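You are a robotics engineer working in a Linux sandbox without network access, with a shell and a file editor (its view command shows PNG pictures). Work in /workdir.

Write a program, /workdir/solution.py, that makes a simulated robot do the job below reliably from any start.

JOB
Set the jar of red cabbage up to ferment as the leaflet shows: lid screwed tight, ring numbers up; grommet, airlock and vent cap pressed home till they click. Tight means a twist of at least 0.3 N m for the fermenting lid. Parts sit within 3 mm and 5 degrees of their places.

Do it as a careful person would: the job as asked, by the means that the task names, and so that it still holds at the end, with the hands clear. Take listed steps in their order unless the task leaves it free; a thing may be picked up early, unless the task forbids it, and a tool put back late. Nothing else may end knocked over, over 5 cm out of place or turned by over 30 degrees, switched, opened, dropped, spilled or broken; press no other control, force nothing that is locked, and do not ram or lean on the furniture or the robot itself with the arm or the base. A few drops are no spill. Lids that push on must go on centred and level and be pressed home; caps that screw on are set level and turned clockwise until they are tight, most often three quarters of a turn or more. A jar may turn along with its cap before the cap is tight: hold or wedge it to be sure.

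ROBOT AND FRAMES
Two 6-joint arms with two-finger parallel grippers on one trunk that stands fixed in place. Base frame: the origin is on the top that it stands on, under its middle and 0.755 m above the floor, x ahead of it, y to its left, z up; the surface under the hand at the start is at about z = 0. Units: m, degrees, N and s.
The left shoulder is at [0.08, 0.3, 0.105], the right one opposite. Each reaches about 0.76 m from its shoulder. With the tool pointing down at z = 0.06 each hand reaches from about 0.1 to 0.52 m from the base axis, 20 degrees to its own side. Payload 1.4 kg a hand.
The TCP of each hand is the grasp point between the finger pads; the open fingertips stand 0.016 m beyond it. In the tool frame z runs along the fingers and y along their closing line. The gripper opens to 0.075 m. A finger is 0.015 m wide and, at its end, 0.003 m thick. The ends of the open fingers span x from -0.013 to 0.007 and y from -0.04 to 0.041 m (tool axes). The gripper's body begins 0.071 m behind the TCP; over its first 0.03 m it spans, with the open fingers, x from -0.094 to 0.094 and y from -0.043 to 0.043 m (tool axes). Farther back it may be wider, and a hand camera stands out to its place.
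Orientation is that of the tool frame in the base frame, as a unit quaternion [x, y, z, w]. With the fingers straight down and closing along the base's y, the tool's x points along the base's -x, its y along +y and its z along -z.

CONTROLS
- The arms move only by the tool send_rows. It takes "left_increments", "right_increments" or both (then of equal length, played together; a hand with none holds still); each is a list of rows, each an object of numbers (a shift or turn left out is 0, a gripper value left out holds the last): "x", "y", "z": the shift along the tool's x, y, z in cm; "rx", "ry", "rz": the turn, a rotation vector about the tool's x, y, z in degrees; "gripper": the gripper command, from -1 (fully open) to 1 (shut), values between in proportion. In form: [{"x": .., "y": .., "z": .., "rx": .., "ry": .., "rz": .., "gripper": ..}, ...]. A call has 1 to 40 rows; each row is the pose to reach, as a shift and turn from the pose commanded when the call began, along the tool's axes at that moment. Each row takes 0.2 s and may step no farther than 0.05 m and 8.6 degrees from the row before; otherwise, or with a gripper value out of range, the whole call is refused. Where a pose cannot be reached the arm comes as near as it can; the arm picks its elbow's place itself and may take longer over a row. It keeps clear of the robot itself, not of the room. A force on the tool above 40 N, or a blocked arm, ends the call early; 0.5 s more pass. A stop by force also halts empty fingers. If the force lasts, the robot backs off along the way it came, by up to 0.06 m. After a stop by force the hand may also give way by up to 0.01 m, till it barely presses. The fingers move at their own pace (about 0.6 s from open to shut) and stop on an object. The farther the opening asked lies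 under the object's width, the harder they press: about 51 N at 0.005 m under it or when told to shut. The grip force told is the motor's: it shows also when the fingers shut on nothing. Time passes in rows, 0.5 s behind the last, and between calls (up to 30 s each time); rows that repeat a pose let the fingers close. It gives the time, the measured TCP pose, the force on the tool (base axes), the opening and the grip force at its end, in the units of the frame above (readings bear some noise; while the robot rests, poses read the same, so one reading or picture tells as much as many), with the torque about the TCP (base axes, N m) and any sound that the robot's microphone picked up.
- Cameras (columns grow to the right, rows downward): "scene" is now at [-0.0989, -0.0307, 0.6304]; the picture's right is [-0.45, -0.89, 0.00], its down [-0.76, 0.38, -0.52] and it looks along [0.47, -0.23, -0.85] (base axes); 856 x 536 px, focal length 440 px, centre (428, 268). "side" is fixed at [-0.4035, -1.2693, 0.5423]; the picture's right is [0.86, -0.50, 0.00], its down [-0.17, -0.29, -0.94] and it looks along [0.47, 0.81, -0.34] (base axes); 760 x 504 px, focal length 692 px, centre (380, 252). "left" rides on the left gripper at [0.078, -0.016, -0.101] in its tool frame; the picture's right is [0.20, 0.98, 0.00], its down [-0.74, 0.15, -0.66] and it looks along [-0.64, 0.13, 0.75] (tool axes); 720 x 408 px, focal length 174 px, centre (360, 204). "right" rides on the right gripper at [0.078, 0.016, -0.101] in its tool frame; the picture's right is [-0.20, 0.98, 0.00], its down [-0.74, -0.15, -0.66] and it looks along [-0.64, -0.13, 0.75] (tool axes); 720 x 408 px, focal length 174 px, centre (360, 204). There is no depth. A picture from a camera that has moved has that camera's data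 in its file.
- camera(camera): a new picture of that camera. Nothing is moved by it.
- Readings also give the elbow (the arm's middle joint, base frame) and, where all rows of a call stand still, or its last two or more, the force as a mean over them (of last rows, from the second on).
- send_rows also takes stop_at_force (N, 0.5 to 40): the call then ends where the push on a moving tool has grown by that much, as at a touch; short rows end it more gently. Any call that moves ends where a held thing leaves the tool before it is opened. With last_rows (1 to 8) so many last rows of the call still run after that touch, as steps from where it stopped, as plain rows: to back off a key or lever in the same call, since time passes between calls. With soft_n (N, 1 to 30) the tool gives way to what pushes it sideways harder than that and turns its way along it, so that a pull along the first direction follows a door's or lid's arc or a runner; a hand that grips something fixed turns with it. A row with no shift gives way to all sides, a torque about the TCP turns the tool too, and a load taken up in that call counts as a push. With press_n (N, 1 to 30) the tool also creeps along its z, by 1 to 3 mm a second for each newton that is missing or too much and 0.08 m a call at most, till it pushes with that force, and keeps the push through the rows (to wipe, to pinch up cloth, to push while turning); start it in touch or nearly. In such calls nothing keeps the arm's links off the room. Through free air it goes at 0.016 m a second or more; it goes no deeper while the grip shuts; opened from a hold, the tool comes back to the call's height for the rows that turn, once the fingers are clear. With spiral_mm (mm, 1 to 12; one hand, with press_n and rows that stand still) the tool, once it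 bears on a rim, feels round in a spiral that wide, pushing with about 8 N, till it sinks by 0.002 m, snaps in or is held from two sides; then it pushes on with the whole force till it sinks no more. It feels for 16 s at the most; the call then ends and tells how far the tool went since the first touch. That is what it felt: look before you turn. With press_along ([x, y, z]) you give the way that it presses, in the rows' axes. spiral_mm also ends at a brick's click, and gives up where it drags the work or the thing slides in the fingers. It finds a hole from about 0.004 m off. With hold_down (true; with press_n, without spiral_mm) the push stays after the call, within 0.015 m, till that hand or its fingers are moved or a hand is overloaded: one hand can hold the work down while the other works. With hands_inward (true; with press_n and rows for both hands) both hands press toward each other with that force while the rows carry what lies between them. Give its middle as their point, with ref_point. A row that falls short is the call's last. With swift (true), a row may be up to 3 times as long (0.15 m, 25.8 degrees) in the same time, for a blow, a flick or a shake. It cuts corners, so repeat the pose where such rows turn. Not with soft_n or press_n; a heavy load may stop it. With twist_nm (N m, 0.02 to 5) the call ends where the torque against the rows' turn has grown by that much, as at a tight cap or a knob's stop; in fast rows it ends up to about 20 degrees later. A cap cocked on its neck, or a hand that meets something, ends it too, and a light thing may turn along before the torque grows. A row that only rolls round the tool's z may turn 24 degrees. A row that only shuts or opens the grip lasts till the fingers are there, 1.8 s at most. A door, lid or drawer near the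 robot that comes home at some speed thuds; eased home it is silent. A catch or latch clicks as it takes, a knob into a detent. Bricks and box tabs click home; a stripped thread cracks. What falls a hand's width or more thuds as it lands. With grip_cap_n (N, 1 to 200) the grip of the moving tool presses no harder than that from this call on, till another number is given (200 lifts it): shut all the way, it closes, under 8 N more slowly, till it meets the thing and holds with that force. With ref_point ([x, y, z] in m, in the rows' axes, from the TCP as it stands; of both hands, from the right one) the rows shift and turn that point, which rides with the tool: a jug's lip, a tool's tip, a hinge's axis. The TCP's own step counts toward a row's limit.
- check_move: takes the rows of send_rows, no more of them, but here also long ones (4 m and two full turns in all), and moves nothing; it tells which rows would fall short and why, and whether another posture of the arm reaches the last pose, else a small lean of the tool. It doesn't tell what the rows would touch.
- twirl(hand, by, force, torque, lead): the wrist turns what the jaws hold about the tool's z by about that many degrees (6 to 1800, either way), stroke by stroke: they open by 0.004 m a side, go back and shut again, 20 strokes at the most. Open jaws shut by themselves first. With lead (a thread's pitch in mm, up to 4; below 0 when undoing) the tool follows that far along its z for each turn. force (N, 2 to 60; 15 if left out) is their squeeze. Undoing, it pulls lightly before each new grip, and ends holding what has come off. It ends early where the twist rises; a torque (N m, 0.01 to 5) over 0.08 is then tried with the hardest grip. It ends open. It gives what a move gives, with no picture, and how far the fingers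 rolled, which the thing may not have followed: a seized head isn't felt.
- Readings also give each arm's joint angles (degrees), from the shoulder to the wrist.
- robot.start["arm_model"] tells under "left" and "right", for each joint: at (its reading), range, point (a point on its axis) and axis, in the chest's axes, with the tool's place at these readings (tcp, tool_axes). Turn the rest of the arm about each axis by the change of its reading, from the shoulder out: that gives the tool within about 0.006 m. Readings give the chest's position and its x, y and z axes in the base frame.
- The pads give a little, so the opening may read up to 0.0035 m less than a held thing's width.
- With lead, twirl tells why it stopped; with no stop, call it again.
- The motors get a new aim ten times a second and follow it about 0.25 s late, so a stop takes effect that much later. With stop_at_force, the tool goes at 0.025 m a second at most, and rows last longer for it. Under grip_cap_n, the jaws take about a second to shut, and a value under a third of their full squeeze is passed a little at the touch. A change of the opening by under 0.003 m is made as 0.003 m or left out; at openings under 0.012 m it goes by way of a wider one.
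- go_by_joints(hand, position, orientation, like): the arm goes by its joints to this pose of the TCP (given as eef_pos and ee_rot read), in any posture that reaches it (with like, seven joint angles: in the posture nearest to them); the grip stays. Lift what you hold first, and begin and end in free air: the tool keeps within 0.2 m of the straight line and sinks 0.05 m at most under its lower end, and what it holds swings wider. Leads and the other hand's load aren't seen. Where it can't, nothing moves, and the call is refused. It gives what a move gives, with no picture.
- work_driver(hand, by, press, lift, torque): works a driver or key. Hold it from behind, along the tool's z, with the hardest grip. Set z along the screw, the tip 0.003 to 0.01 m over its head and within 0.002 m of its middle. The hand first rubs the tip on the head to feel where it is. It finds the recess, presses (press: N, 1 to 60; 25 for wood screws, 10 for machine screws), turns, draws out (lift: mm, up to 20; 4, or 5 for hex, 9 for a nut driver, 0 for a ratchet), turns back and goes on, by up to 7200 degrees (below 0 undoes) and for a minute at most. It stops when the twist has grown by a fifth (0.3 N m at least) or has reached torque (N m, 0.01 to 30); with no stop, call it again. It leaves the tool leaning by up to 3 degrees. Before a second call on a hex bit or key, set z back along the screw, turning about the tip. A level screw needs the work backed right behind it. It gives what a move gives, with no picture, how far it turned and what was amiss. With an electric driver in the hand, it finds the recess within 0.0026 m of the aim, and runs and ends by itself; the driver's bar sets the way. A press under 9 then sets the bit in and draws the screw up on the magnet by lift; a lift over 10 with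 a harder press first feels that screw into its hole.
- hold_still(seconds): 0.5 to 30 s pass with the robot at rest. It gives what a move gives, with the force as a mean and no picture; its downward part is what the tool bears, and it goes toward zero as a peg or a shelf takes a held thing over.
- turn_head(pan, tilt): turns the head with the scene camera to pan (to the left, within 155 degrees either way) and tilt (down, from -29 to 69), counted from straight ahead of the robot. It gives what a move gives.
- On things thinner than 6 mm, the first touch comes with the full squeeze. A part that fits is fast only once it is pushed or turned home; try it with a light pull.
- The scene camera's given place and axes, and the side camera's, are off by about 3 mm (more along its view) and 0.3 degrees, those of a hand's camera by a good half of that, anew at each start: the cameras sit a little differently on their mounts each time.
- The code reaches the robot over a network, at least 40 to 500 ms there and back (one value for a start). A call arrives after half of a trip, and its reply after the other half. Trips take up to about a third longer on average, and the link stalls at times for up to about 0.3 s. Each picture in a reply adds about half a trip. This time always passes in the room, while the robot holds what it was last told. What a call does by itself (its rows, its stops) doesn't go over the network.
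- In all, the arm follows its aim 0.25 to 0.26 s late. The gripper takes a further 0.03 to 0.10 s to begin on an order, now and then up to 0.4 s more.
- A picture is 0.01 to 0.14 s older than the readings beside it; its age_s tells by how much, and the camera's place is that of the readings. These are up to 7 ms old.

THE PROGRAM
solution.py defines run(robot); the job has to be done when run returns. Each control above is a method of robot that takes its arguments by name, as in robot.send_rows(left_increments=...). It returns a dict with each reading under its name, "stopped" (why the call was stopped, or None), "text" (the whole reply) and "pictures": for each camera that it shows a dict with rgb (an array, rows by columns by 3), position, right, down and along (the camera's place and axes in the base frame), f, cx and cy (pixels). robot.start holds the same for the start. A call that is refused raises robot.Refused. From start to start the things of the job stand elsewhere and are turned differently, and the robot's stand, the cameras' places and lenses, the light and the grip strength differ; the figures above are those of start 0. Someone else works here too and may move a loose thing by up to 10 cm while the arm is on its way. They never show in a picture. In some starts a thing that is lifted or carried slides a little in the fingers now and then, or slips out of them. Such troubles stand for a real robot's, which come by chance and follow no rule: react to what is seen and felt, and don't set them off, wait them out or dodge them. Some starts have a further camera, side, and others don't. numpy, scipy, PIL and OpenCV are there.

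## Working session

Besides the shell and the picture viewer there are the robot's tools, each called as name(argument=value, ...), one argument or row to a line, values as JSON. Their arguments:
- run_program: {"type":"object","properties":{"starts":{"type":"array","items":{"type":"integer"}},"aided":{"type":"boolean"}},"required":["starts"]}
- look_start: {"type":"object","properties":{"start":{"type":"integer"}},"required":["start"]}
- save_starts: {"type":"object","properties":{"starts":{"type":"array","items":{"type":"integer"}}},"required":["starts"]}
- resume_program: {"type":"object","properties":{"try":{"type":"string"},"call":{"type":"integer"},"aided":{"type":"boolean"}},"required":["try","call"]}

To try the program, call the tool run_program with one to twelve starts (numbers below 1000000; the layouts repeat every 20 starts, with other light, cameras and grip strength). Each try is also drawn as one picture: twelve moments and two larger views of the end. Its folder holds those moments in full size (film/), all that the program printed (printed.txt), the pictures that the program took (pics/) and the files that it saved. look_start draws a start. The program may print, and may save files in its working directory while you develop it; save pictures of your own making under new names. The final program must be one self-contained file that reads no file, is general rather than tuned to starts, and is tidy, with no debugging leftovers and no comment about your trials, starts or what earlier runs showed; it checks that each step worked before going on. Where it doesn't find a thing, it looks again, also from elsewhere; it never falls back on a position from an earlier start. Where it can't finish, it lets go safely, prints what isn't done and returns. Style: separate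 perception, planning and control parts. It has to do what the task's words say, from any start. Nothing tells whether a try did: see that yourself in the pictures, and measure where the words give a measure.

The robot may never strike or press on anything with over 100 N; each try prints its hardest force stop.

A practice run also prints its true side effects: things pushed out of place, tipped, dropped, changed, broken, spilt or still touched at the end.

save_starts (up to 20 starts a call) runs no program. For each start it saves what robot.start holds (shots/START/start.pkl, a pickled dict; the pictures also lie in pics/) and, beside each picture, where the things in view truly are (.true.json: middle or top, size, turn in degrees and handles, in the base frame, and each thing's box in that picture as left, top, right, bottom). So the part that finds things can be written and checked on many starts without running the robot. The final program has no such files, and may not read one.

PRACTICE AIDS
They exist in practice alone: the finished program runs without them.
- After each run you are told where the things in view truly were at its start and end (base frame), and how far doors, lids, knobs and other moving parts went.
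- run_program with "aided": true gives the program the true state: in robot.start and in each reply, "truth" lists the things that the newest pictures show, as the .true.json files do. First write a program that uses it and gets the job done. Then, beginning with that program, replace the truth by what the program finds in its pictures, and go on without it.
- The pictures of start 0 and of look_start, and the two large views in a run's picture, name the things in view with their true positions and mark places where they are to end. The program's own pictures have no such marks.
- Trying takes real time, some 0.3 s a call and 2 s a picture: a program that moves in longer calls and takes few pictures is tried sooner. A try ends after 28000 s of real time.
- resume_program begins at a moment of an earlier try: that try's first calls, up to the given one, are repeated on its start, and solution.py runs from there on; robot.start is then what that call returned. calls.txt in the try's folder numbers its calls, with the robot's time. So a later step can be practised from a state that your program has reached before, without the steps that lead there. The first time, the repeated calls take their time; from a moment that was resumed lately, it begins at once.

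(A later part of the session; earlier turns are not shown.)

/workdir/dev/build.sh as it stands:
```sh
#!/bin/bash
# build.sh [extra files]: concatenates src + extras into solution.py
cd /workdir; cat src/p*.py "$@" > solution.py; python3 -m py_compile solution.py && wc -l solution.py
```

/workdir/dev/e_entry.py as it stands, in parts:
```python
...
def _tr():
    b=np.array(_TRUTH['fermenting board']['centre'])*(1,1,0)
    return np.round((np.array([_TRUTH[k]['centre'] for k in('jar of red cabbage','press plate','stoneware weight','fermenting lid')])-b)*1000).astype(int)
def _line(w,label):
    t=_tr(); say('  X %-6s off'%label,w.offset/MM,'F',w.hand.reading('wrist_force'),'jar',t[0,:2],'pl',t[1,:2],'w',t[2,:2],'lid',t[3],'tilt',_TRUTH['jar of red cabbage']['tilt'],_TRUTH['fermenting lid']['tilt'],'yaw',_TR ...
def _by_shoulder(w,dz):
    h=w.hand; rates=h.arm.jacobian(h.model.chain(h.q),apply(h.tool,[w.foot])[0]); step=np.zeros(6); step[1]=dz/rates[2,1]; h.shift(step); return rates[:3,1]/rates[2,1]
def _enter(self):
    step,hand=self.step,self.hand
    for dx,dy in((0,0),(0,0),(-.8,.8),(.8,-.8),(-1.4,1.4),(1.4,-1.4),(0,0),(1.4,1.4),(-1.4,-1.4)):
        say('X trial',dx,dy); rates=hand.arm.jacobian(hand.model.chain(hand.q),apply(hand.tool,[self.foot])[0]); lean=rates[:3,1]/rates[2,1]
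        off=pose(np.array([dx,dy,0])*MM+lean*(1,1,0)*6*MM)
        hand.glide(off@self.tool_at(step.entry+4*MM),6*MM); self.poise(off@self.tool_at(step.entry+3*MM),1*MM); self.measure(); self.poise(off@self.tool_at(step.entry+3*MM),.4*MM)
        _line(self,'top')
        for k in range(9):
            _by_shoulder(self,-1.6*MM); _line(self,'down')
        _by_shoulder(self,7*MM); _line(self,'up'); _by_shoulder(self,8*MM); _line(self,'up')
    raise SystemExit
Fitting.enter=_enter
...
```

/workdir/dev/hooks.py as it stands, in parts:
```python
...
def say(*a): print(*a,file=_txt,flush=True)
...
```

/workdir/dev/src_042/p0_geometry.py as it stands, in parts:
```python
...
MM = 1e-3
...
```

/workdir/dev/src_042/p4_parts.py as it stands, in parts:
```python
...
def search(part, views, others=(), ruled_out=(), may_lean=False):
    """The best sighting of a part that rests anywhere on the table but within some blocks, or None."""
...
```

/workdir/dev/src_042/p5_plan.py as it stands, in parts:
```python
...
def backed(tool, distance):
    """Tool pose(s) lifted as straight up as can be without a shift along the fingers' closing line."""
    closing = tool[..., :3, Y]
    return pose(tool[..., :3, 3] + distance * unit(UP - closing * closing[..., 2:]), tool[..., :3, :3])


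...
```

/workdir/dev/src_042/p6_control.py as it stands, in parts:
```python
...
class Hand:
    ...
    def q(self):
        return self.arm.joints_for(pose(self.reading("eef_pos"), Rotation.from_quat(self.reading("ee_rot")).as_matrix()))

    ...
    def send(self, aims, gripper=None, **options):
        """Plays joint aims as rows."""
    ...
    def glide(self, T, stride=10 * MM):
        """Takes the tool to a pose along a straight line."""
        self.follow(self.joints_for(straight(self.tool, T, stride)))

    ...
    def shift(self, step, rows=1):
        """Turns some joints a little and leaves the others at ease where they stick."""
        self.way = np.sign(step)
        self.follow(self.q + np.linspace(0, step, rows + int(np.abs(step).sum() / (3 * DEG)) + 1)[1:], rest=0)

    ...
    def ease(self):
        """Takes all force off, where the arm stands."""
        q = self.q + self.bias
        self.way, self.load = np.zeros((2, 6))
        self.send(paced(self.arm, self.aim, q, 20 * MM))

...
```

resume_program(
  try="046_start404",
  call=90,
  aided=true,
)

```text
start 404: the program ran to its end; ended at 306 s after 182 calls; force stops 0; side effects: kraut lid is still touched; picture: runs/047_start404/film.png
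truly, at the start (base frame, m): press plate middle [0.249, 0.131, 0.033], turned -105.0 degrees; stoneware weight middle [0.449, 0.099, 0.022], turned 23.0 degrees; day counter ring middle [0.309, -0.301, 0.012], turned 92.0 degrees; airlock float middle [0.401, -0.055, 0.026], turned 75.0 degrees; fermenting lid middle [0.256, 0.261, 0.037], turned -11.0 degrees; grommet middle [0.209, -0.225, 0.021], turned 174.0 degrees; airlock middle [0.415, 0.006, 0.028], turned 134.0 degrees; vent cap middle [0.354, -0.194, 0.018], turned 120.0 degrees; salt shaker middle [0.566, -0.511, 0.06], turned -123.0 degrees; jar of red cabbage middle [0.3, 0.03, 0.075], turned -90.0 degrees; serving turntable middle [0.645, -0.435, 0.022], turned to -0.0 degrees (shut 0.0, open 360.0); fermenting board middle [0.3, 0.03, 0.019], turned -90.0 degrees; candlestick middle [0.677, 0.407, 0.07], turned -111.0 degrees; dinner candle middle [0.677, 0.408, 0.238], turned 74.0 degrees; leaflet middle [0.665, 0.1, 0.133], turned -90.0 degrees; pepper shaker middle [0.609, -0.539, 0.06], turned -123.0 degrees
truly, at the end (base frame, m): press plate middle [0.299, 0.03, 0.113], turned -93.0 degrees; stoneware weight middle [0.299, 0.029, 0.111], turned 8.0 degrees; day counter ring middle [0.309, -0.301, 0.012], turned 92.0 degrees; airlock float middle [0.401, -0.055, 0.026], turned 75.0 degrees; fermenting lid middle [0.298, 0.03, 0.171], turned -39.0 degrees; grommet middle [0.209, -0.225, 0.021], turned 174.0 degrees; airlock middle [0.396, 0.029, 0.028], turned 129.0 degrees; vent cap middle [0.354, -0.194, 0.018], turned 120.0 degrees; jar of red cabbage middle [0.3, 0.03, 0.075], turned -90.0 degrees; fermenting board middle [0.3, 0.03, 0.019], turned -90.0 degrees; leaflet middle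 [0.665, 0.1, 0.133], turned -90.0 degrees
truly, parts that move: serving turntable turns from 0 (shut) to 360 (open) degrees: -0 at the start, -0 to -0 on the way, -0 at the end
```

```bash
cd /workdir && grep -E "X |TROUBLE|STOPPED|measure|poised" runs/047_start404/log.txt | sed -E 's/ +/ /g; s/pics \[[0-9, ]*\]//; s/moved.*//' | cut -c1-150 | head -70
```

```text
 measure c105  lid q0.61 (m0.56 s0.65 sh1.8) at [ 1.2 -0.4 179.5] tilt 1.5 | true [ 2. -1. 180.] tilt 1 
X trial 0 0
 poised [-0.57 -0.52 -0.02 -0.04 -0.11]
 measure c109  lid q0.65 (m0.49 s0.76 sh1.7) at [ -0.2 -1. 163.9] tilt 0.6 | true [ 0. 0. 164.] tilt 1 
 poised [-0.78 -0.73 0.25 -0.08 -0.13]
 X top off [0.15 1.35 4.57] F [0.8, -0.1, -0.4] jar [0 0] pl [-1 0] w [-1 -1] lid [ 0 2 164] tilt 0 1 yaw -93.0
 X down off [-0.13 1.2 4.24] F [-2.0, 1.7, -1.6] jar [0 0] pl [-1 0] w [-1 -1] lid [ 0 2 164] tilt 0 1 yaw -93.0
 X down off [-0.44 0.91 4.23] F [-1.5, 0.4, 0.6] jar [0 0] pl [-1 0] w [-1 -1] lid [ 0 2 164] tilt 0 1 yaw -93.0
 X down off [-0.44 1. 4.23] F [0.0, 1.2, 0.1] jar [0 0] pl [-1 0] w [-1 -1] lid [ 0 2 164] tilt 0 1 yaw -93.0
 X down off [-0.61 0.48 3.09] F [-1.0, 1.9, -1.4] jar [0 0] pl [-1 0] w [-1 -1] lid [ 0 2 163] tilt 0 1 yaw -93.0
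 X down off [-0.71 0.19 2.68] F [-0.8, 1.7, -1.6] jar [0 0] pl [-1 0] w [-1 -1] lid [ 0 1 163] tilt 0 1 yaw -93.0
 X down off [-0.81 -0.12 2.68] F [-0.8, 1.1, -0.7] jar [0 0] pl [-1 0] w [-1 -1] lid [ 0 1 163] tilt 0 1 yaw -93.0
 X down off [-0.81 -0.12 2.68] F [-1.2, 0.8, 0.2] jar [0 0] pl [-1 0] w [-1 -1] lid [ 0 1 163] tilt 0 1 yaw -93.0
 X down off [-0.81 -0.12 2.58] F [-1.4, 0.8, 0.1] jar [0 0] pl [-1 0] w [-1 -1] lid [ 0 1 163] tilt 0 1 yaw -93.0
 X down off [-0.81 -0.12 2.58] F [-0.9, 0.1, -0.6] jar [0 0] pl [-1 0] w [-1 -1] lid [ 0 1 163] tilt 0 1 yaw -93.0
 X up off [-0.66 0.81 7.96] F [4.6, -5.8, 3.4] jar [0 0] pl [-1 0] w [-1 -1] lid [ 0 2 168] tilt 0 1 yaw -93.0
 X up off [-1.91 0.89 13.7 ] F [0.9, -0.1, -1.0] jar [0 0] pl [-1 0] w [-1 -1] lid [ -1 3 174] tilt 0 2 yaw -93.0
X trial 0 0
 poised [-0.15 -0.23 0.57 -0.09 -0.07]
 measure c127  lid q0.63 (m0.47 s0.74 sh1.7) at [ -0. 0.7 163.5] tilt 0.3 | true [ 0. 2. 164.] tilt 1 
 poised [-0.45 -0.18 0.34 0.04 -0.1 ]
 X top off [-0.1 0.73 4.36] F [0.8, -2.4, 1.0] jar [0 0] pl [-1 0] w [-1 -1] lid [ -1 1 164] tilt 0 1 yaw -93.0
 X down off [-0.07 0.31 3.32] F [-0.9, 1.8, -0.7] jar [0 0] pl [-1 0] w [-1 -1] lid [ 0 1 163] tilt 0 1 yaw -93.0
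 X down off [0.04 0.51 3.33] F [-2.7, 1.9, -1.2] jar [0 0] pl [-1 0] w [-1 -1] lid [ 0 1 163] tilt 0 1 yaw -93.0
 X down off [-0.27 0.1 3.42] F [-1.8, 1.4, -1.4] jar [0 0] pl [-1 0] w [-1 -1] lid [ 0 1 163] tilt 0 1 yaw -93.0
 X down off [0.17 0.45 2.19] F [-1.7, 2.8, -0.6] jar [0 0] pl [-1 0] w [-1 -1] lid [ 0 1 162] tilt 0 1 yaw -93.0
 X down off [0.17 0.45 2.09] F [-1.2, 1.7, 0.4] jar [0 0] pl [-1 0] w [-1 -1] lid [ 0 1 162] tilt 0 1 yaw -93.0
 X down off [0.17 0.45 2.09] F [-0.9, 0.8, -0.5] jar [0 0] pl [-1 0] w [-1 -1] lid [ 0 1 162] tilt 0 1 yaw -93.0
 X down off [0.17 0.45 2.09] F [-1.8, 0.9, -1.0] jar [0 0] pl [-1 0] w [-1 -1] lid [ 0 1 162] tilt 0 1 yaw -93.0
 X down off [0.17 0.45 2.09] F [-1.0, 0.9, -0.2] jar [0 0] pl [-1 0] w [-1 -1] lid [ 0 1 162] tilt 0 1 yaw -93.0
 X down off [0.17 0.45 2.09] F [-0.8, 0.7, -0.9] jar [0 0] pl [-1 0] w [-1 -1] lid [ 0 1 162] tilt 0 1 yaw -93.0
 X up off [-1.01 1.91 6.18] F [-1.8, 1.7, -4.1] jar [0 0] pl [-1 0] w [-1 -1] lid [ -1 3 166] tilt 0 1 yaw -93.0
 X up off [-2.89 1.97 12.7 ] F [-2.2, 4.0, -4.4] jar [0 0] pl [-1 0] w [-1 -1] lid [ -3 4 172] tilt 0 2 yaw -93.0
X trial -0.8 0.8
 poised [ 0.01 -0.41 -0.1 0.04 0.07]
 measure c146  lid q0.59 (m0.48 s0.66 sh1.7) at [ -1.4 2.6 164.6] tilt 0.3 | true [ -1. 4. 165.] tilt 1 
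 poised [-0.22 -0.29 -0.01 0.16 0.06]
 X top off [-1.06 1.62 5.26] F [-0.1, 2.2, -1.5] jar [0 0] pl [-1 0] w [-1 -1] lid [ -1 3 165] tilt 0 1 yaw -93.0
 X down off [-0.56 1.72 4.55] F [-0.5, 0.4, -0.5] jar [0 0] pl [-1 0] w [-1 -1] lid [ -1 3 165] tilt 0 1 yaw -93.0
 X down off [-0.56 1.72 4.55] F [-0.7, 1.4, -0.5] jar [0 0] pl [-1 0] w [-1 -1] lid [ -1 3 165] tilt 0 1 yaw -93.0
 X down off [-0.56 1.72 4.55] F [-0.6, 1.7, -1.3] jar [0 0] pl [-1 0] w [-1 -1] lid [ -1 3 165] tilt 0 1 yaw -93.0
 X down off [-0.56 1.72 4.45] F [-0.5, 1.3, -1.1] jar [0 0] pl [-1 0] w [-1 -1] lid [ -1 3 165] tilt 0 1 yaw -93.0
 X down off [-0.56 1.72 4.45] F [-1.0, 1.6, -1.1] jar [0 0] pl [-1 0] w [-1 -1] lid [ -1 3 165] tilt 0 1 yaw -93.0
 X down off [-0.56 1.72 4.45] F [-1.4, 1.2, -0.7] jar [0 0] pl [-1 0] w [-1 -1] lid [ -1 3 164] tilt 0 1 yaw -93.0
 X down off [-0.56 1.72 4.45] F [-1.0, 0.9, -1.5] jar [0 0] pl [-1 0] w [-1 -1] lid [ -1 3 164] tilt 0 1 yaw -93.0
 X down off [-0.56 1.72 4.45] F [-1.2, 0.9, -1.3] jar [0 0] pl [-1 0] w [-1 -1] lid [ -1 3 164] tilt 0 1 yaw -93.0
 X down off [-0.56 1.72 4.45] F [-0.7, 1.9, -0.8] jar [0 0] pl [-1 0] w [-1 -1] lid [ -1 3 164] tilt 0 1 yaw -93.0
 X up off [-1.09 2.53 6.8 ] F [0.5, -0.6, -1.4] jar [0 0] pl [-1 0] w [-1 -1] lid [ -1 3 166] tilt 0 1 yaw -93.0
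 X up off [-1.53 4.08 13.16] F [0.7, -0.9, -1.3] jar [0 0] pl [-1 0] w [-1 -1] lid [ -2 5 173] tilt 0 2 yaw -93.0
X trial 0.8 -0.8
 poised [ 0.57 -0.53 0.37 -0.28 -0.24]
 measure c164  lid q0.65 (m0.50 s0.75 sh1.7) at [ -0.8 -1.3 163.6] tilt 1.2 | true [ -1. 0. 164.] tilt 1 
 poised [ 0.2 -0.2 0.38 -0.19 -0.12]
 X top off [ 0.05 -0.08 4.25] F [-0.9, 0.2, -1.6] jar [0 0] pl [-1 0] w [-1 -1] lid [ 0 0 164] tilt 0 1 yaw -93.0
 X down off [ 0.25 -0.37 4.14] F [1.3, -1.9, 0.9] jar [0 0] pl [-1 0] w [-1 -1] lid [ 0 0 164] tilt 0 0 yaw -93.0
 X down off [ 0.36 -0.36 3.94] F [-1.7, 2.3, -0.8] jar [0 0] pl [-1 0] w [-1 -1] lid [ 0 0 164] tilt 0 1 yaw -93.0
 X down off [ 0.26 -0.37 4.04] F [-0.3, -0.4, 0.8] jar [0 0] pl [-1 0] w [-1 -1] lid [ 0 0 164] tilt 0 1 yaw -93.0
 X down off [ 0.25 -0.39 3.73] F [-2.0, 1.7, -0.9] jar [0 0] pl [-1 0] w [-1 -1] lid [ 1 0 164] tilt 0 1 yaw -93.0
 X down off [ 0.25 -0.5 3.73] F [-1.5, 0.9, -1.5] jar [0 0] pl [-1 0] w [-1 -1] lid [ 1 0 164] tilt 0 1 yaw -93.0
 X down off [ 0.25 -0.5 3.73] F [-1.7, 2.4, -1.2] jar [0 0] pl [-1 0] w [-1 -1] lid [ 1 0 164] tilt 0 1 yaw -93.0
 X down off [ 0.25 -0.5 3.73] F [-1.2, 0.6, -1.4] jar [0 0] pl [-1 0] w [-1 -1] lid [ 1 0 164] tilt 0 1 yaw -93.0
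 X down off [ 0.25 -0.5 3.73] F [-1.9, 1.8, -1.3] jar [0 0] pl [-1 0] w [-1 -1] lid [ 1 0 164] tilt 0 1 yaw -93.0
 X down off [ 0.35 -0.49 3.73] F [-0.7, 2.1, -0.8] jar [0 0] pl [-1 0] w [-1 -1] lid [ 1 0 164] tilt 0 1 yaw -93.0
 X up off [-0.17 0.35 6.19] F [1.4, -2.0, -0.5] jar [0 0] pl [-1 0] w [-1 -1] lid [ 0 1 166] tilt 0 0 yaw -93.0
 X up off [-0.48 0.45 12.57] F [-1.0, 1.2, -2.7] jar [0 0] pl [-1 0] w [-1 -1] lid [ -1 2 172] tilt 0 1 yaw -93.0
X trial -1.4 1.4
 poised [ 0.1 -0.07 -0.26 -0.01 0.01]
 measure c182  lid q0.61 (m0.52 s0.67 sh1.8) at [ -2.2 3.2 165.6] tilt 0.8 | true [ -2. 3. 166.] tilt 1 
 poised [ 0.47 0.79 -0.22 0.4 -0.14]
 X top off [-2.36 1.18 5.82] F [0.1, 0.2, -1.4] jar [0 0] pl [-1 0] w [-1 -1] lid [ -1 2 166] tilt 0 1 yaw -93.0
```

```bash
cd /workdir && cat > dev/t96.py <<'EOF'
"""error of the lid's measurement by height"""
import sys,glob,re,numpy as np,collections
np.set_printoptions(suppress=True,precision=2,linewidth=200)
E=collections.defaultdict(list)
for f in sorted(sum((glob.glob('/workdir/runs/%s_*/log.txt'%p) for p in sys.argv[1:]),[])):
    txt=open(f).read()
    if '== fermenting lid' not in txt: continue
    sec=txt.split('== fermenting lid')[1].split('\n== ')[0].split('turned')[0]; side=re.search(r'grasp \w+ (\w+)',sec).group(1)
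    for m in re.finditer(r'measure c\d+ .*? lid q([\d.]+) .*? at \[(.*?)\] .*?true \[(.*?)\].*\n +jar s([\d.]+) sh([\d.]+) cam \[(.*?)\]',sec):
        a,t=np.array(m[2].split(),float),np.array(m[3].split(),float); k='high' if t[2]>172 else 'hover' if t[2]>160 else 'in'
        E[k,side].append(np.r_[a-t,float(m[1]),float(m[5])])
for k,e in sorted(E.items()):
    e=np.array(e); ok=np.abs(e[:,2])<5; print(k,len(e),'mean',e[ok].mean(0),'sd',e[ok].std(0),'outliers',e[~ok].round(2).tolist())
EOF
python3 dev/t96.py 039 040 042 046
python3 - <<'EOF'
s=open('/workdir/dev/e_entry.py').read()
s=s.replace("step[1]=dz/rates[2,1]; h.shift(step); return","step[1]=dz/rates[2,1]; h.send((h.aim+step)[None]); return")
s=s.replace("""        for k in range(9):
            _by_shoulder(self,-1.6*MM); _line(self,'down')
        _by_shoulder(self,7*MM); _line(self,'up'); _by_shoulder(self,8*MM); _line(self,'up')
""","""        _by_shoulder(self,-3*MM)
        for k in range(12):
            _by_shoulder(self,-1.5*MM); _line(self,'down')
            if _tr()[3,2]<=152: break
        _by_shoulder(self,-2*MM); _line(self,'bear'); hand.ease(); _line(self,'ease')
        hand.glide(backed(hand.tool,16*MM),3*MM); _line(self,'up')
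""").replace("((0,0),(0,0),(-.8,.8),(.8,-.8),(-1.4,1.4),(1.4,-1.4),(0,0),(1.4,1.4),(-1.4,-1.4))","((0,-.7),(-1,.5),(1,-1.7),(0,-.7),(-1.4,1),(1.4,.5),(-1.4,-2),(0,-.7))")
s=s.replace("    raise SystemExit","    say('X done'); raise SystemExit")
open('/workdir/dev/e_entry.py','w').write(s)
EOF
dev/build.sh dev/hooks.py dev/e_entry.py; tail -3 runs/047_start404/log.txt | cut -c1-200
```

```text
('high', 'left') 27 mean [-0.55 -0.1  -0.12  0.63  1.27] sd [0.55 0.63 0.39 0.04 0.22] outliers [[-0.7, -0.2, 17.7, 0.26, 1.4]]
('high', 'right') 14 mean [ 0.21 -0.32 -0.31  0.6   1.31] sd [0.48 0.43 0.34 0.04 0.13] outliers []
('hover', 'left') 28 mean [-0.57 -0.49  0.04  0.6   0.17] sd [0.64 0.78 0.89 0.08 0.1 ] outliers [[-1.7, -0.7, 7.5, 0.46, 0.4]]
('hover', 'right') 14 mean [-0.12  0.51 -0.15  0.58  0.26] sd [0.86 0.69 0.6  0.04 0.11] outliers []
('in', 'left') 52 mean [-0.84 -1.14  0.2   0.67  0.  ] sd [0.47 0.58 0.47 0.04 0.  ] outliers []
('in', 'right') 28 mean [-0.22  0.28  0.12  0.6   0.  ] sd [1.03 0.73 0.44 0.04 0.  ] outliers []
3180 solution.py
  X down   off [-1.99 -1.88  2.17] F [-0.6, 1.6, -1.7] jar [0 0] pl [-1  0] w [-1 -1] lid [ -1  -2 162] tilt 0 1 yaw -93.0
  X up     off [-1.28 -0.92  5.79] F [3.5, -5.1, 1.9] jar [0 0] pl [-1  0] w [-1 -1] lid [ -2  -1 165] tilt 0 2 yaw -93.0
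  X up     off [-1.56 -0.31 11.97] F [0.7, -0.9, -0.6] jar [0 0] pl [-1  0] w [-1 -1] lid [ -2   0 171] tilt 0 2 yaw -93.0
```

resume_program(
  try="046_start404",
  call=90,
  aided=true,
)

```text
start 404: the program ran to its end; ended at 783 s after 577 calls; force stops 0; side effects: kraut lid is still touched; picture: runs/048_start404/film.png
truly, at the start (base frame, m): press plate middle [0.249, 0.131, 0.033], turned -105.0 degrees; stoneware weight middle [0.449, 0.099, 0.022], turned 23.0 degrees; day counter ring middle [0.309, -0.301, 0.012], turned 92.0 degrees; airlock float middle [0.401, -0.055, 0.026], turned 75.0 degrees; fermenting lid middle [0.256, 0.261, 0.037], turned -11.0 degrees; grommet middle [0.209, -0.225, 0.021], turned 174.0 degrees; airlock middle [0.415, 0.006, 0.028], turned 134.0 degrees; vent cap middle [0.354, -0.194, 0.018], turned 120.0 degrees; salt shaker middle [0.566, -0.511, 0.06], turned -123.0 degrees; jar of red cabbage middle [0.3, 0.03, 0.075], turned -90.0 degrees; serving turntable middle [0.645, -0.435, 0.022], turned to -0.0 degrees (shut 0.0, open 360.0); fermenting board middle [0.3, 0.03, 0.019], turned -90.0 degrees; candlestick middle [0.677, 0.407, 0.07], turned -111.0 degrees; dinner candle middle [0.677, 0.408, 0.238], turned 74.0 degrees; leaflet middle [0.665, 0.1, 0.133], turned -90.0 degrees; pepper shaker middle [0.609, -0.539, 0.06], turned -123.0 degrees
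truly, at the end (base frame, m): press plate middle [0.301, 0.028, 0.113], turned -90.0 degrees; stoneware weight middle [0.302, 0.027, 0.111], turned 9.0 degrees; day counter ring middle [0.309, -0.302, 0.012], turned 92.0 degrees; airlock float middle [0.401, -0.055, 0.026], turned 75.0 degrees; fermenting lid middle [0.304, 0.025, 0.17], turned 72.0 degrees; grommet middle [0.209, -0.225, 0.021], turned 174.0 degrees; airlock middle [0.397, 0.028, 0.028], turned 129.0 degrees; vent cap middle [0.354, -0.194, 0.018], turned 120.0 degrees; jar of red cabbage middle [0.301, 0.029, 0.075], turned -89.0 degrees; fermenting board middle [0.3, 0.03, 0.019], turned -90.0 degrees; leaflet middle [0.665, 0.1, 0.133], turned -90.0 degrees
truly, parts that move: serving turntable turns from 0 (shut) to 360 (open) degrees: -0 at the start, -0 to -0 on the way, -0 at the end
```

```bash
cd /workdir; grep -E "^X|X (top|down|bear|ease|up)|TROUBLE|STOPPED" runs/048_start404/log.txt | sed -E 's/ +/ /g; s/pics \[[0-9, ]*\]//; s/moved.*//; s/ yaw.*//' | awk '{k=$0; sub(/.*jar/,"",k)} k!=last || !/down/ {print} {last=k}' | cut -c1-130 | head -90
```

```text
X trial 0 -0.7
 X top off [-0.15 0.14 4.71] F [0.1, 0.4, -2.0] jar [0 0] pl [-1 0] w [-1 -1] lid [ 1 2 164] tilt 0 1
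 X down off [-0.42 0.5 3.26] F [-1.1, 2.1, -1.2] jar [0 0] pl [-1 0] w [-1 -1] lid [ 1 2 163] tilt 0 1
 X down off [-0.27 -0.32 1.31] F [-4.3, 4.4, -4.0] jar [0 0] pl [-1 0] w [-1 -1] lid [ 1 1 161] tilt 0 1
 X down off [-0.06 -0.79 0.92] F [-2.5, 2.0, -1.9] jar [0 0] pl [-1 0] w [-1 -1] lid [ 1 0 161] tilt 0 1
 X down off [-0.17 -1.14 -3.4 ] F [-2.3, 2.6, -2.1] jar [0 0] pl [-1 0] w [-1 -1] lid [ 1 0 156] tilt 0 2
 X down off [-0.68 -0.68 -6.89] F [-1.2, 1.6, -0.1] jar [0 0] pl [0 0] w [ 0 -1] lid [ 1 0 153] tilt 0 2
 X bear off [ 0.33 -0.29 -6.98] F [-0.9, 1.1, 4.5] jar [0 0] pl [0 0] w [ 0 -1] lid [ 1 0 153] tilt 0 3
 X ease off [ 0.25 0. -6.38] F [1.0, -2.7, 1.5] jar [0 0] pl [0 0] w [ 0 -1] lid [ 1 0 153] tilt 0 3
 X up off [-0.43 -2.03 11.23] F [-2.6, 4.0, -3.6] jar [0 0] pl [0 0] w [ 0 -1] lid [ 1 -1 171] tilt 0 3
X trial -1 0.5
 X top off [-1.29 0.66 6.06] F [-1.1, 0.9, -3.6] jar [0 0] pl [0 0] w [ 0 -1] lid [ 0 2 166] tilt 0 2
 X down off [-1.33 1.23 6.15] F [-0.2, 0.6, 0.2] jar [0 0] pl [0 0] w [ 0 -1] lid [ 1 2 166] tilt 0 2
 X down off [-1.66 1.28 3.87] F [-2.8, 3.6, -3.2] jar [0 0] pl [0 0] w [ 0 -1] lid [ 0 2 164] tilt 0 2
 X down off [-1.86 0.91 3.06] F [-2.4, 1.7, -1.4] jar [0 0] pl [0 0] w [ 0 -1] lid [ 0 2 163] tilt 0 2
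 X down off [-1.01 0.99 3.03] F [-1.7, 2.8, 1.6] jar [0 0] pl [0 0] w [ 0 -1] lid [ 1 2 163] tilt 0 3
 X down off [-1.02 0.86 3.01] F [-3.5, 3.9, 0.8] jar [0 0] pl [0 0] w [ 0 -1] lid [ 1 2 164] tilt 0 3
 X down off [-1.13 0.44 3. ] F [-3.7, 5.5, 1.6] jar [0 0] pl [0 0] w [ 0 -1] lid [ 1 1 164] tilt 0 3
 X down off [-1. 0.55 2.99] F [-2.1, 1.8, 5.2] jar [1 0] pl [0 0] w [ 0 -1] lid [ 1 1 164] tilt 0 3
 X bear off [-0.38 1.05 2.81] F [-1.4, 0.7, 6.0] jar [1 0] pl [0 0] w [ 0 -1] lid [ 1 1 164] tilt 0 3
 X ease off [-0.99 0.95 3.61] F [-2.9, 2.6, -3.6] jar [1 0] pl [0 0] w [ 0 -1] lid [ 1 1 164] tilt 0 3
TROUBLE a pose is out of the arm's reach true [ 1. 1. 164.] tilt 3 
X trial 0 -0.7
 X top off [0.5 0.35 4.94] F [-0.6, 0.1, -1.1] jar [1 0] pl [0 0] w [ 0 -1] lid [ 0 0 165] tilt 0 1
 X down off [0.72 0.36 3.79] F [-3.4, 4.7, -4.6] jar [1 0] pl [0 0] w [ 0 -1] lid [ 0 0 164] tilt 0 1
 X down off [-0.07 -0.55 3.06] F [-0.3, -0.4, -0.6] jar [1 0] pl [0 0] w [ 0 -1] lid [ 0 0 163] tilt 0 1
 X down off [ 0.81 -0.67 0.3 ] F [-2.3, 3.3, -2.9] jar [1 0] pl [0 0] w [ 0 -1] lid [ 1 -1 160] tilt 0 1
 X down off [ 0.42 -0.13 -5.89] F [-1.7, 3.6, -3.3] jar [1 0] pl [0 0] w [ 0 -1] lid [ 1 0 154] tilt 0 2
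 X down off [ 0.35 -0.02 -6.61] F [-1.9, 3.4, -1.2] jar [1 0] pl [0 0] w [ 0 -1] lid [ 1 -1 153] tilt 0 2
 X bear off [ 0.14 -0.33 -6.83] F [-1.4, 3.6, -1.8] jar [1 0] pl [0 0] w [ 0 -1] lid [ 1 -1 153] tilt 0 2
 X ease off [-0.68 -0.12 -5.62] F [-1.4, 3.0, -3.1] jar [1 0] pl [0 0] w [ 0 -1] lid [ 0 0 154] tilt 0 2
 X up off [ 0.46 -0.71 13.14] F [-2.3, 3.2, -3.4] jar [1 0] pl [0 0] w [ 0 -1] lid [ 1 -1 173] tilt 0 2
X trial -1 0.5
 X top off [-0.88 0.81 6.51] F [0.1, -0.2, -0.1] jar [1 0] pl [0 0] w [ 0 -1] lid [ 0 0 166] tilt 0 1
 X down off [-1.08 -0.18 4.25] F [1.5, -1.6, 3.1] jar [1 0] pl [0 0] w [ 0 -1] lid [ 0 0 164] tilt 0 1
 X down off [-0.04 -0.07 2.53] F [0.9, -1.7, 2.1] jar [1 0] pl [0 0] w [ 0 -1] lid [ 1 -1 162] tilt 0 1
 X down off [-0.41 -0.39 0.27] F [-0.3, 1.4, -0.1] jar [1 0] pl [0 0] w [ 0 -1] lid [ 1 -1 160] tilt 0 2
 X down off [-0.45 -0.98 -2.69] F [-1.6, 2.5, -2.4] jar [1 0] pl [0 0] w [ 0 -1] lid [ 1 -1 157] tilt 0 2
 X down off [-0.63 -0.7 -3.92] F [0.7, -1.0, 2.3] jar [1 0] pl [0 0] w [ 0 -1] lid [ 1 -1 156] tilt 0 2
 X down off [-0.62 -0.61 -4.74] F [-0.1, 0.3, -0.8] jar [1 0] pl [0 0] w [ 0 -1] lid [ 1 -1 155] tilt 0 2
 X down off [-0.41 -1.29 -6.06] F [-1.4, 2.1, -0.8] jar [1 0] pl [0 0] w [ 0 -1] lid [ 2 -2 154] tilt 0 3
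 X down off [-0.98 -0.72 -6.48] F [-1.2, 1.5, 1.5] jar [ 1 -1] pl [ 1 -1] w [ 1 -2] lid [ 1 -1 154] tilt 0 3
 X down off [-0.36 -0.12 -6.67] F [-0.2, -0.8, 3.4] jar [ 1 -1] pl [ 1 -1] w [ 1 -2] lid [ 1 -1 153] tilt 0 3
 X down off [-0.57 -0.12 -6.78] F [-4.4, 3.6, 0.2] jar [ 1 -1] pl [ 1 -1] w [ 1 -2] lid [ 1 -1 154] tilt 0 3
 X bear off [-1.38 -0.95 -6.72] F [-3.7, 6.0, 0.2] jar [ 1 -1] pl [ 1 -1] w [ 1 -2] lid [ 1 -1 154] tilt 0 3
 X ease off [-1.81 -0.84 -5.71] F [-2.4, 4.2, -3.4] jar [ 1 -1] pl [ 1 -1] w [ 1 -2] lid [ 1 -1 154] tilt 0 3
 X up off [-1.08 -2.11 13.44] F [-1.9, 2.9, -2.8] jar [ 1 -1] pl [ 1 -1] w [ 1 -2] lid [ 2 -2 173] tilt 0 3
X trial 1 -1.7
 X top off [ 0.41 -1.25 6.09] F [-2.2, 3.0, -4.2] jar [ 1 -1] pl [ 1 -1] w [ 1 -2] lid [ 1 0 166] tilt 0 1
 X down off [ 0.72 -2.13 4.57] F [-1.0, 0.7, 0.5] jar [ 1 -1] pl [ 1 -1] w [ 1 -2] lid [ 2 -1 164] tilt 0 1
 X down off [ 0.93 -1.76 -0.35] F [-1.4, 2.3, -1.3] jar [ 1 -1] pl [ 1 -1] w [ 1 -2] lid [ 2 -1 159] tilt 0 2
 X down off [ 1.41 -1.88 -4.12] F [-2.7, 2.3, -2.0] jar [ 1 -1] pl [ 1 -1] w [ 1 -2] lid [ 2 -2 156] tilt 0 2
 X down off [ 0.73 -1.88 -4.96] F [-2.6, 3.9, -3.4] jar [ 1 -1] pl [ 1 -1] w [ 1 -2] lid [ 2 -2 155] tilt 0 2
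 X down off [ 0.73 -2. -5.37] F [-0.9, 0.2, 0.3] jar [ 1 -1] pl [ 1 -1] w [ 1 -2] lid [ 2 -2 154] tilt 0 3
 X down off [-0.65 -1.32 -6.21] F [-1.6, 2.9, -0.9] jar [ 1 -1] pl [ 2 -2] w [ 2 -3] lid [ 1 -1 154] tilt 0 3
 X bear off [-0.51 -1.07 -6.64] F [-2.5, 2.4, 3.1] jar [ 1 -1] pl [ 2 -2] w [ 2 -3] lid [ 1 -1 154] tilt 0 3
 X ease off [-1.43 -1.57 -5.76] F [-3.6, 6.0, -3.8] jar [ 1 -1] pl [ 2 -2] w [ 2 -3] lid [ 1 -1 154] tilt 0 3
 X up off [-1.59 -2.2 12.47] F [-2.9, 3.1, -3.8] jar [ 1 -1] pl [ 2 -2] w [ 2 -3] lid [ 1 -1 172] tilt 0 3
X trial 0 -0.7
 X top off [-1.36 -0.5 8.18] F [-2.8, 3.6, -4.1] jar [ 1 -1] pl [ 2 -2] w [ 2 -3] lid [ 0 1 168] tilt 0 1
 X down off [-1.9 -0.92 5.6 ] F [-1.7, 1.5, -2.4] jar [ 1 -1] pl [ 2 -2] w [ 2 -3] lid [ 0 0 165] tilt 0 1
 X down off [-1.88 -1.25 4.38] F [-2.0, 2.5, -2.2] jar [ 1 -1] pl [ 2 -2] w [ 2 -3] lid [ 1 0 164] tilt 0 1
 X down off [-1.87 -1.56 2.32] F [-2.7, 2.5, -3.5] jar [ 1 -1] pl [ 2 -2] w [ 2 -3] lid [ 1 0 162] tilt 0 2
 X down off [-1.65 -2.07 0.79] F [-0.6, 1.9, -0.9] jar [ 1 -1] pl [ 2 -2] w [ 2 -3] lid [ 1 0 160] tilt 0 2
 X down off [-1.42 -1.77 -0.02] F [-0.3, 0.8, -0.4] jar [ 1 -1] pl [ 2 -2] w [ 2 -3] lid [ 1 -1 160] tilt 0 2
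 X down off [-0.82 -1.1 -4.3 ] F [-1.4, 1.2, -0.8] jar [ 1 -1] pl [ 2 -2] w [ 2 -3] lid [ 1 -1 155] tilt 0 3
 X down off [-1.58 -1.74 -6.07] F [-2.9, 3.3, -2.4] jar [ 1 -1] pl [ 2 -2] w [ 2 -3] lid [ 1 -1 154] tilt 0 3
 X down off [-1.07 -1.53 -6.16] F [-1.1, 2.4, 1.2] jar [ 1 -1] pl [ 3 -2] w [ 3 -3] lid [ 1 -1 154] tilt 0 3
 X bear off [-1.11 -1.56 -6.16] F [-2.6, 3.2, 0.5] jar [ 1 -1] pl [ 3 -2] w [ 3 -3] lid [ 1 -1 154] tilt 0 3
 X ease off [-1.38 -1.85 -5.77] F [0.3, -0.5, 0.4] jar [ 1 -1] pl [ 3 -2] w [ 3 -3] lid [ 1 -1 154] tilt 0 3
 X up off [-1.68 -3.25 12.46] F [-2.1, 4.1, -3.8] jar [ 1 -1] pl [ 3 -2] w [ 3 -3] lid [ 2 -2 172] tilt 0 3
X trial -1.4 1
 X top off [-2.81 1.15 6.48] F [-0.2, 1.6, -0.8] jar [ 1 -1] pl [ 3 -2] w [ 3 -3] lid [ -1 2 166] tilt 0 0
 X down off [-2.01 1.09 4.92] F [-2.6, 3.4, -4.1] jar [ 1 -1] pl [ 3 -2] w [ 3 -3] lid [ 0 2 165] tilt 0 1
 X down off [-1.67 1.65 4.21] F [-0.8, 1.5, -0.5] jar [ 1 -1] pl [ 3 -2] w [ 3 -3] lid [ 0 2 164] tilt 0 1
 X down off [-1.99 0.95 3.07] F [-0.9, 2.3, 0.9] jar [ 1 -1] pl [ 3 -2] w [ 3 -3] lid [ 0 2 162] tilt 0 1
 X down off [-1.56 1.34 2.66] F [-1.1, 2.1, 2.1] jar [ 1 -1] pl [ 3 -2] w [ 3 -3] lid [ 0 1 162] tilt 0 1
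 X down off [-1.89 0.7 2.63] F [-2.5, 2.4, 2.2] jar [ 1 -1] pl [ 3 -2] w [ 3 -3] lid [ 0 1 163] tilt 0 1
 X down off [-1.99 0.59 2.61] F [-1.9, 4.5, 2.5] jar [ 1 -1] pl [ 3 -2] w [ 3 -3] lid [ 0 1 163] tilt 0 2
 X bear off [-1.56 0.68 2.52] F [-2.1, 3.7, 4.6] jar [ 1 -1] pl [ 3 -2] w [ 3 -3] lid [ 0 1 163] tilt 0 2
 X ease off [-1.77 0.99 3.02] F [-0.7, 2.3, -2.1] jar [ 1 -1] pl [ 3 -2] w [ 3 -3] lid [ 0 1 163] tilt 0 2
 X up off [-3.28 2.07 21.27] F [-1.2, 3.8, -3.3] jar [ 1 -1] pl [ 3 -2] w [ 3 -3] lid [ -1 2 181] tilt 0 2
X trial 1.4 0.5
 X top off [0.74 1.97 5.28] F [0.9, -0.5, -0.2] jar [ 1 -1] pl [ 3 -2] w [ 3 -3] lid [ 1 3 165] tilt 0 2
 X down off [0.32 2.4 4.72] F [-0.7, 0.9, -0.2] jar [ 1 -1] pl [ 3 -2] w [ 3 -3] lid [ 0 3 164] tilt 0 2
 X down off [0.34 2.55 3.26] F [-3.2, 5.7, -5.0] jar [ 1 -1] pl [ 3 -2] w [ 3 -3] lid [ 0 3 163] tilt 0 2
 X down off [0.22 2.28 2.58] F [-2.6, 5.5, 1.2] jar [ 1 -1] pl [ 3 -2] w [ 3 -3] lid [ 1 2 163] tilt 0 2
 X down off [0.84 2.14 2.26] F [-2.8, 2.9, 3.9] jar [ 1 -1] pl [ 3 -2] w [ 3 -3] lid [ 1 2 162] tilt 0 2
 X bear off [0.02 1.14 2.23] F [-1.0, 0.6, 7.0] jar [ 1 -1] pl [ 3 -2] w [ 3 -3] lid [ 1 2 162] tilt 0 2
 X ease off [-0.26 1.31 2.93] F [-0.4, 3.5, -2.2] jar [ 1 -1] pl [ 3 -2] w [ 3 -3] lid [ 0 1 163] tilt 0 1
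```

```bash
cd /workdir && cp dev/final_043.py solution.py && wc -l solution.py && ls dev | head -150 && ls -d 0* | tail -12
```

```text
3007 solution.py
base0.py
build.sh
cal1.pkl
cal1.py
cal2.py
calcol.py
calfin.py
calsec.py
caps.pkl
dropped1.txt
e1.py
e2.py
e3.py
e4.py
e5.py
e6.py
e7.py
e8.py
e9.py
e_common.py
e_drop.py
e_entry.py
e_lid.py
e_mid.py
e_self.py
e_shift.py
ed.py
ends.py
final.sh
final_043.py
hooks.py
lib.py
mkset.py
mock.py
mock_more.py
mont.py
moved.py
poses.pkl
sec.sh
selfdata.pkl
set
src_026
src_027
src_029
src_031
src_038
src_042
steps.py
sum.sh
t1.py
t10.py
t11.py
t12.py
t13.py
t14.py
t15.py
t16.py
t17.py
t18.py
t19.py
t2.py
t20.py
t21.py
t22.py
t23.py
t24.py
t3.py
t30.py
t31.py
t32.py
t33.py
t34.py
t35.py
t4.py
t40.py
t41.py
t42.py
t43.py
t44.py
t45.py
t46.py
t47.py
t48.py
t5.py
t50.py
t51.py
t52.py
t6.py
t60.py
t7.py
t70.py
t71.py
t72.py
t73.py
t8.py
t80.py
t81.py
t82.py
t83.py
t84.py
t85.py
t86.py
t87.py
t88.py
t89.py
t9.py
t90.py
t91.py
t92.py
t93.py
t94.py
t95.py
t96.py
vis0.pyls: cannot access '0*': No such file or directory
```

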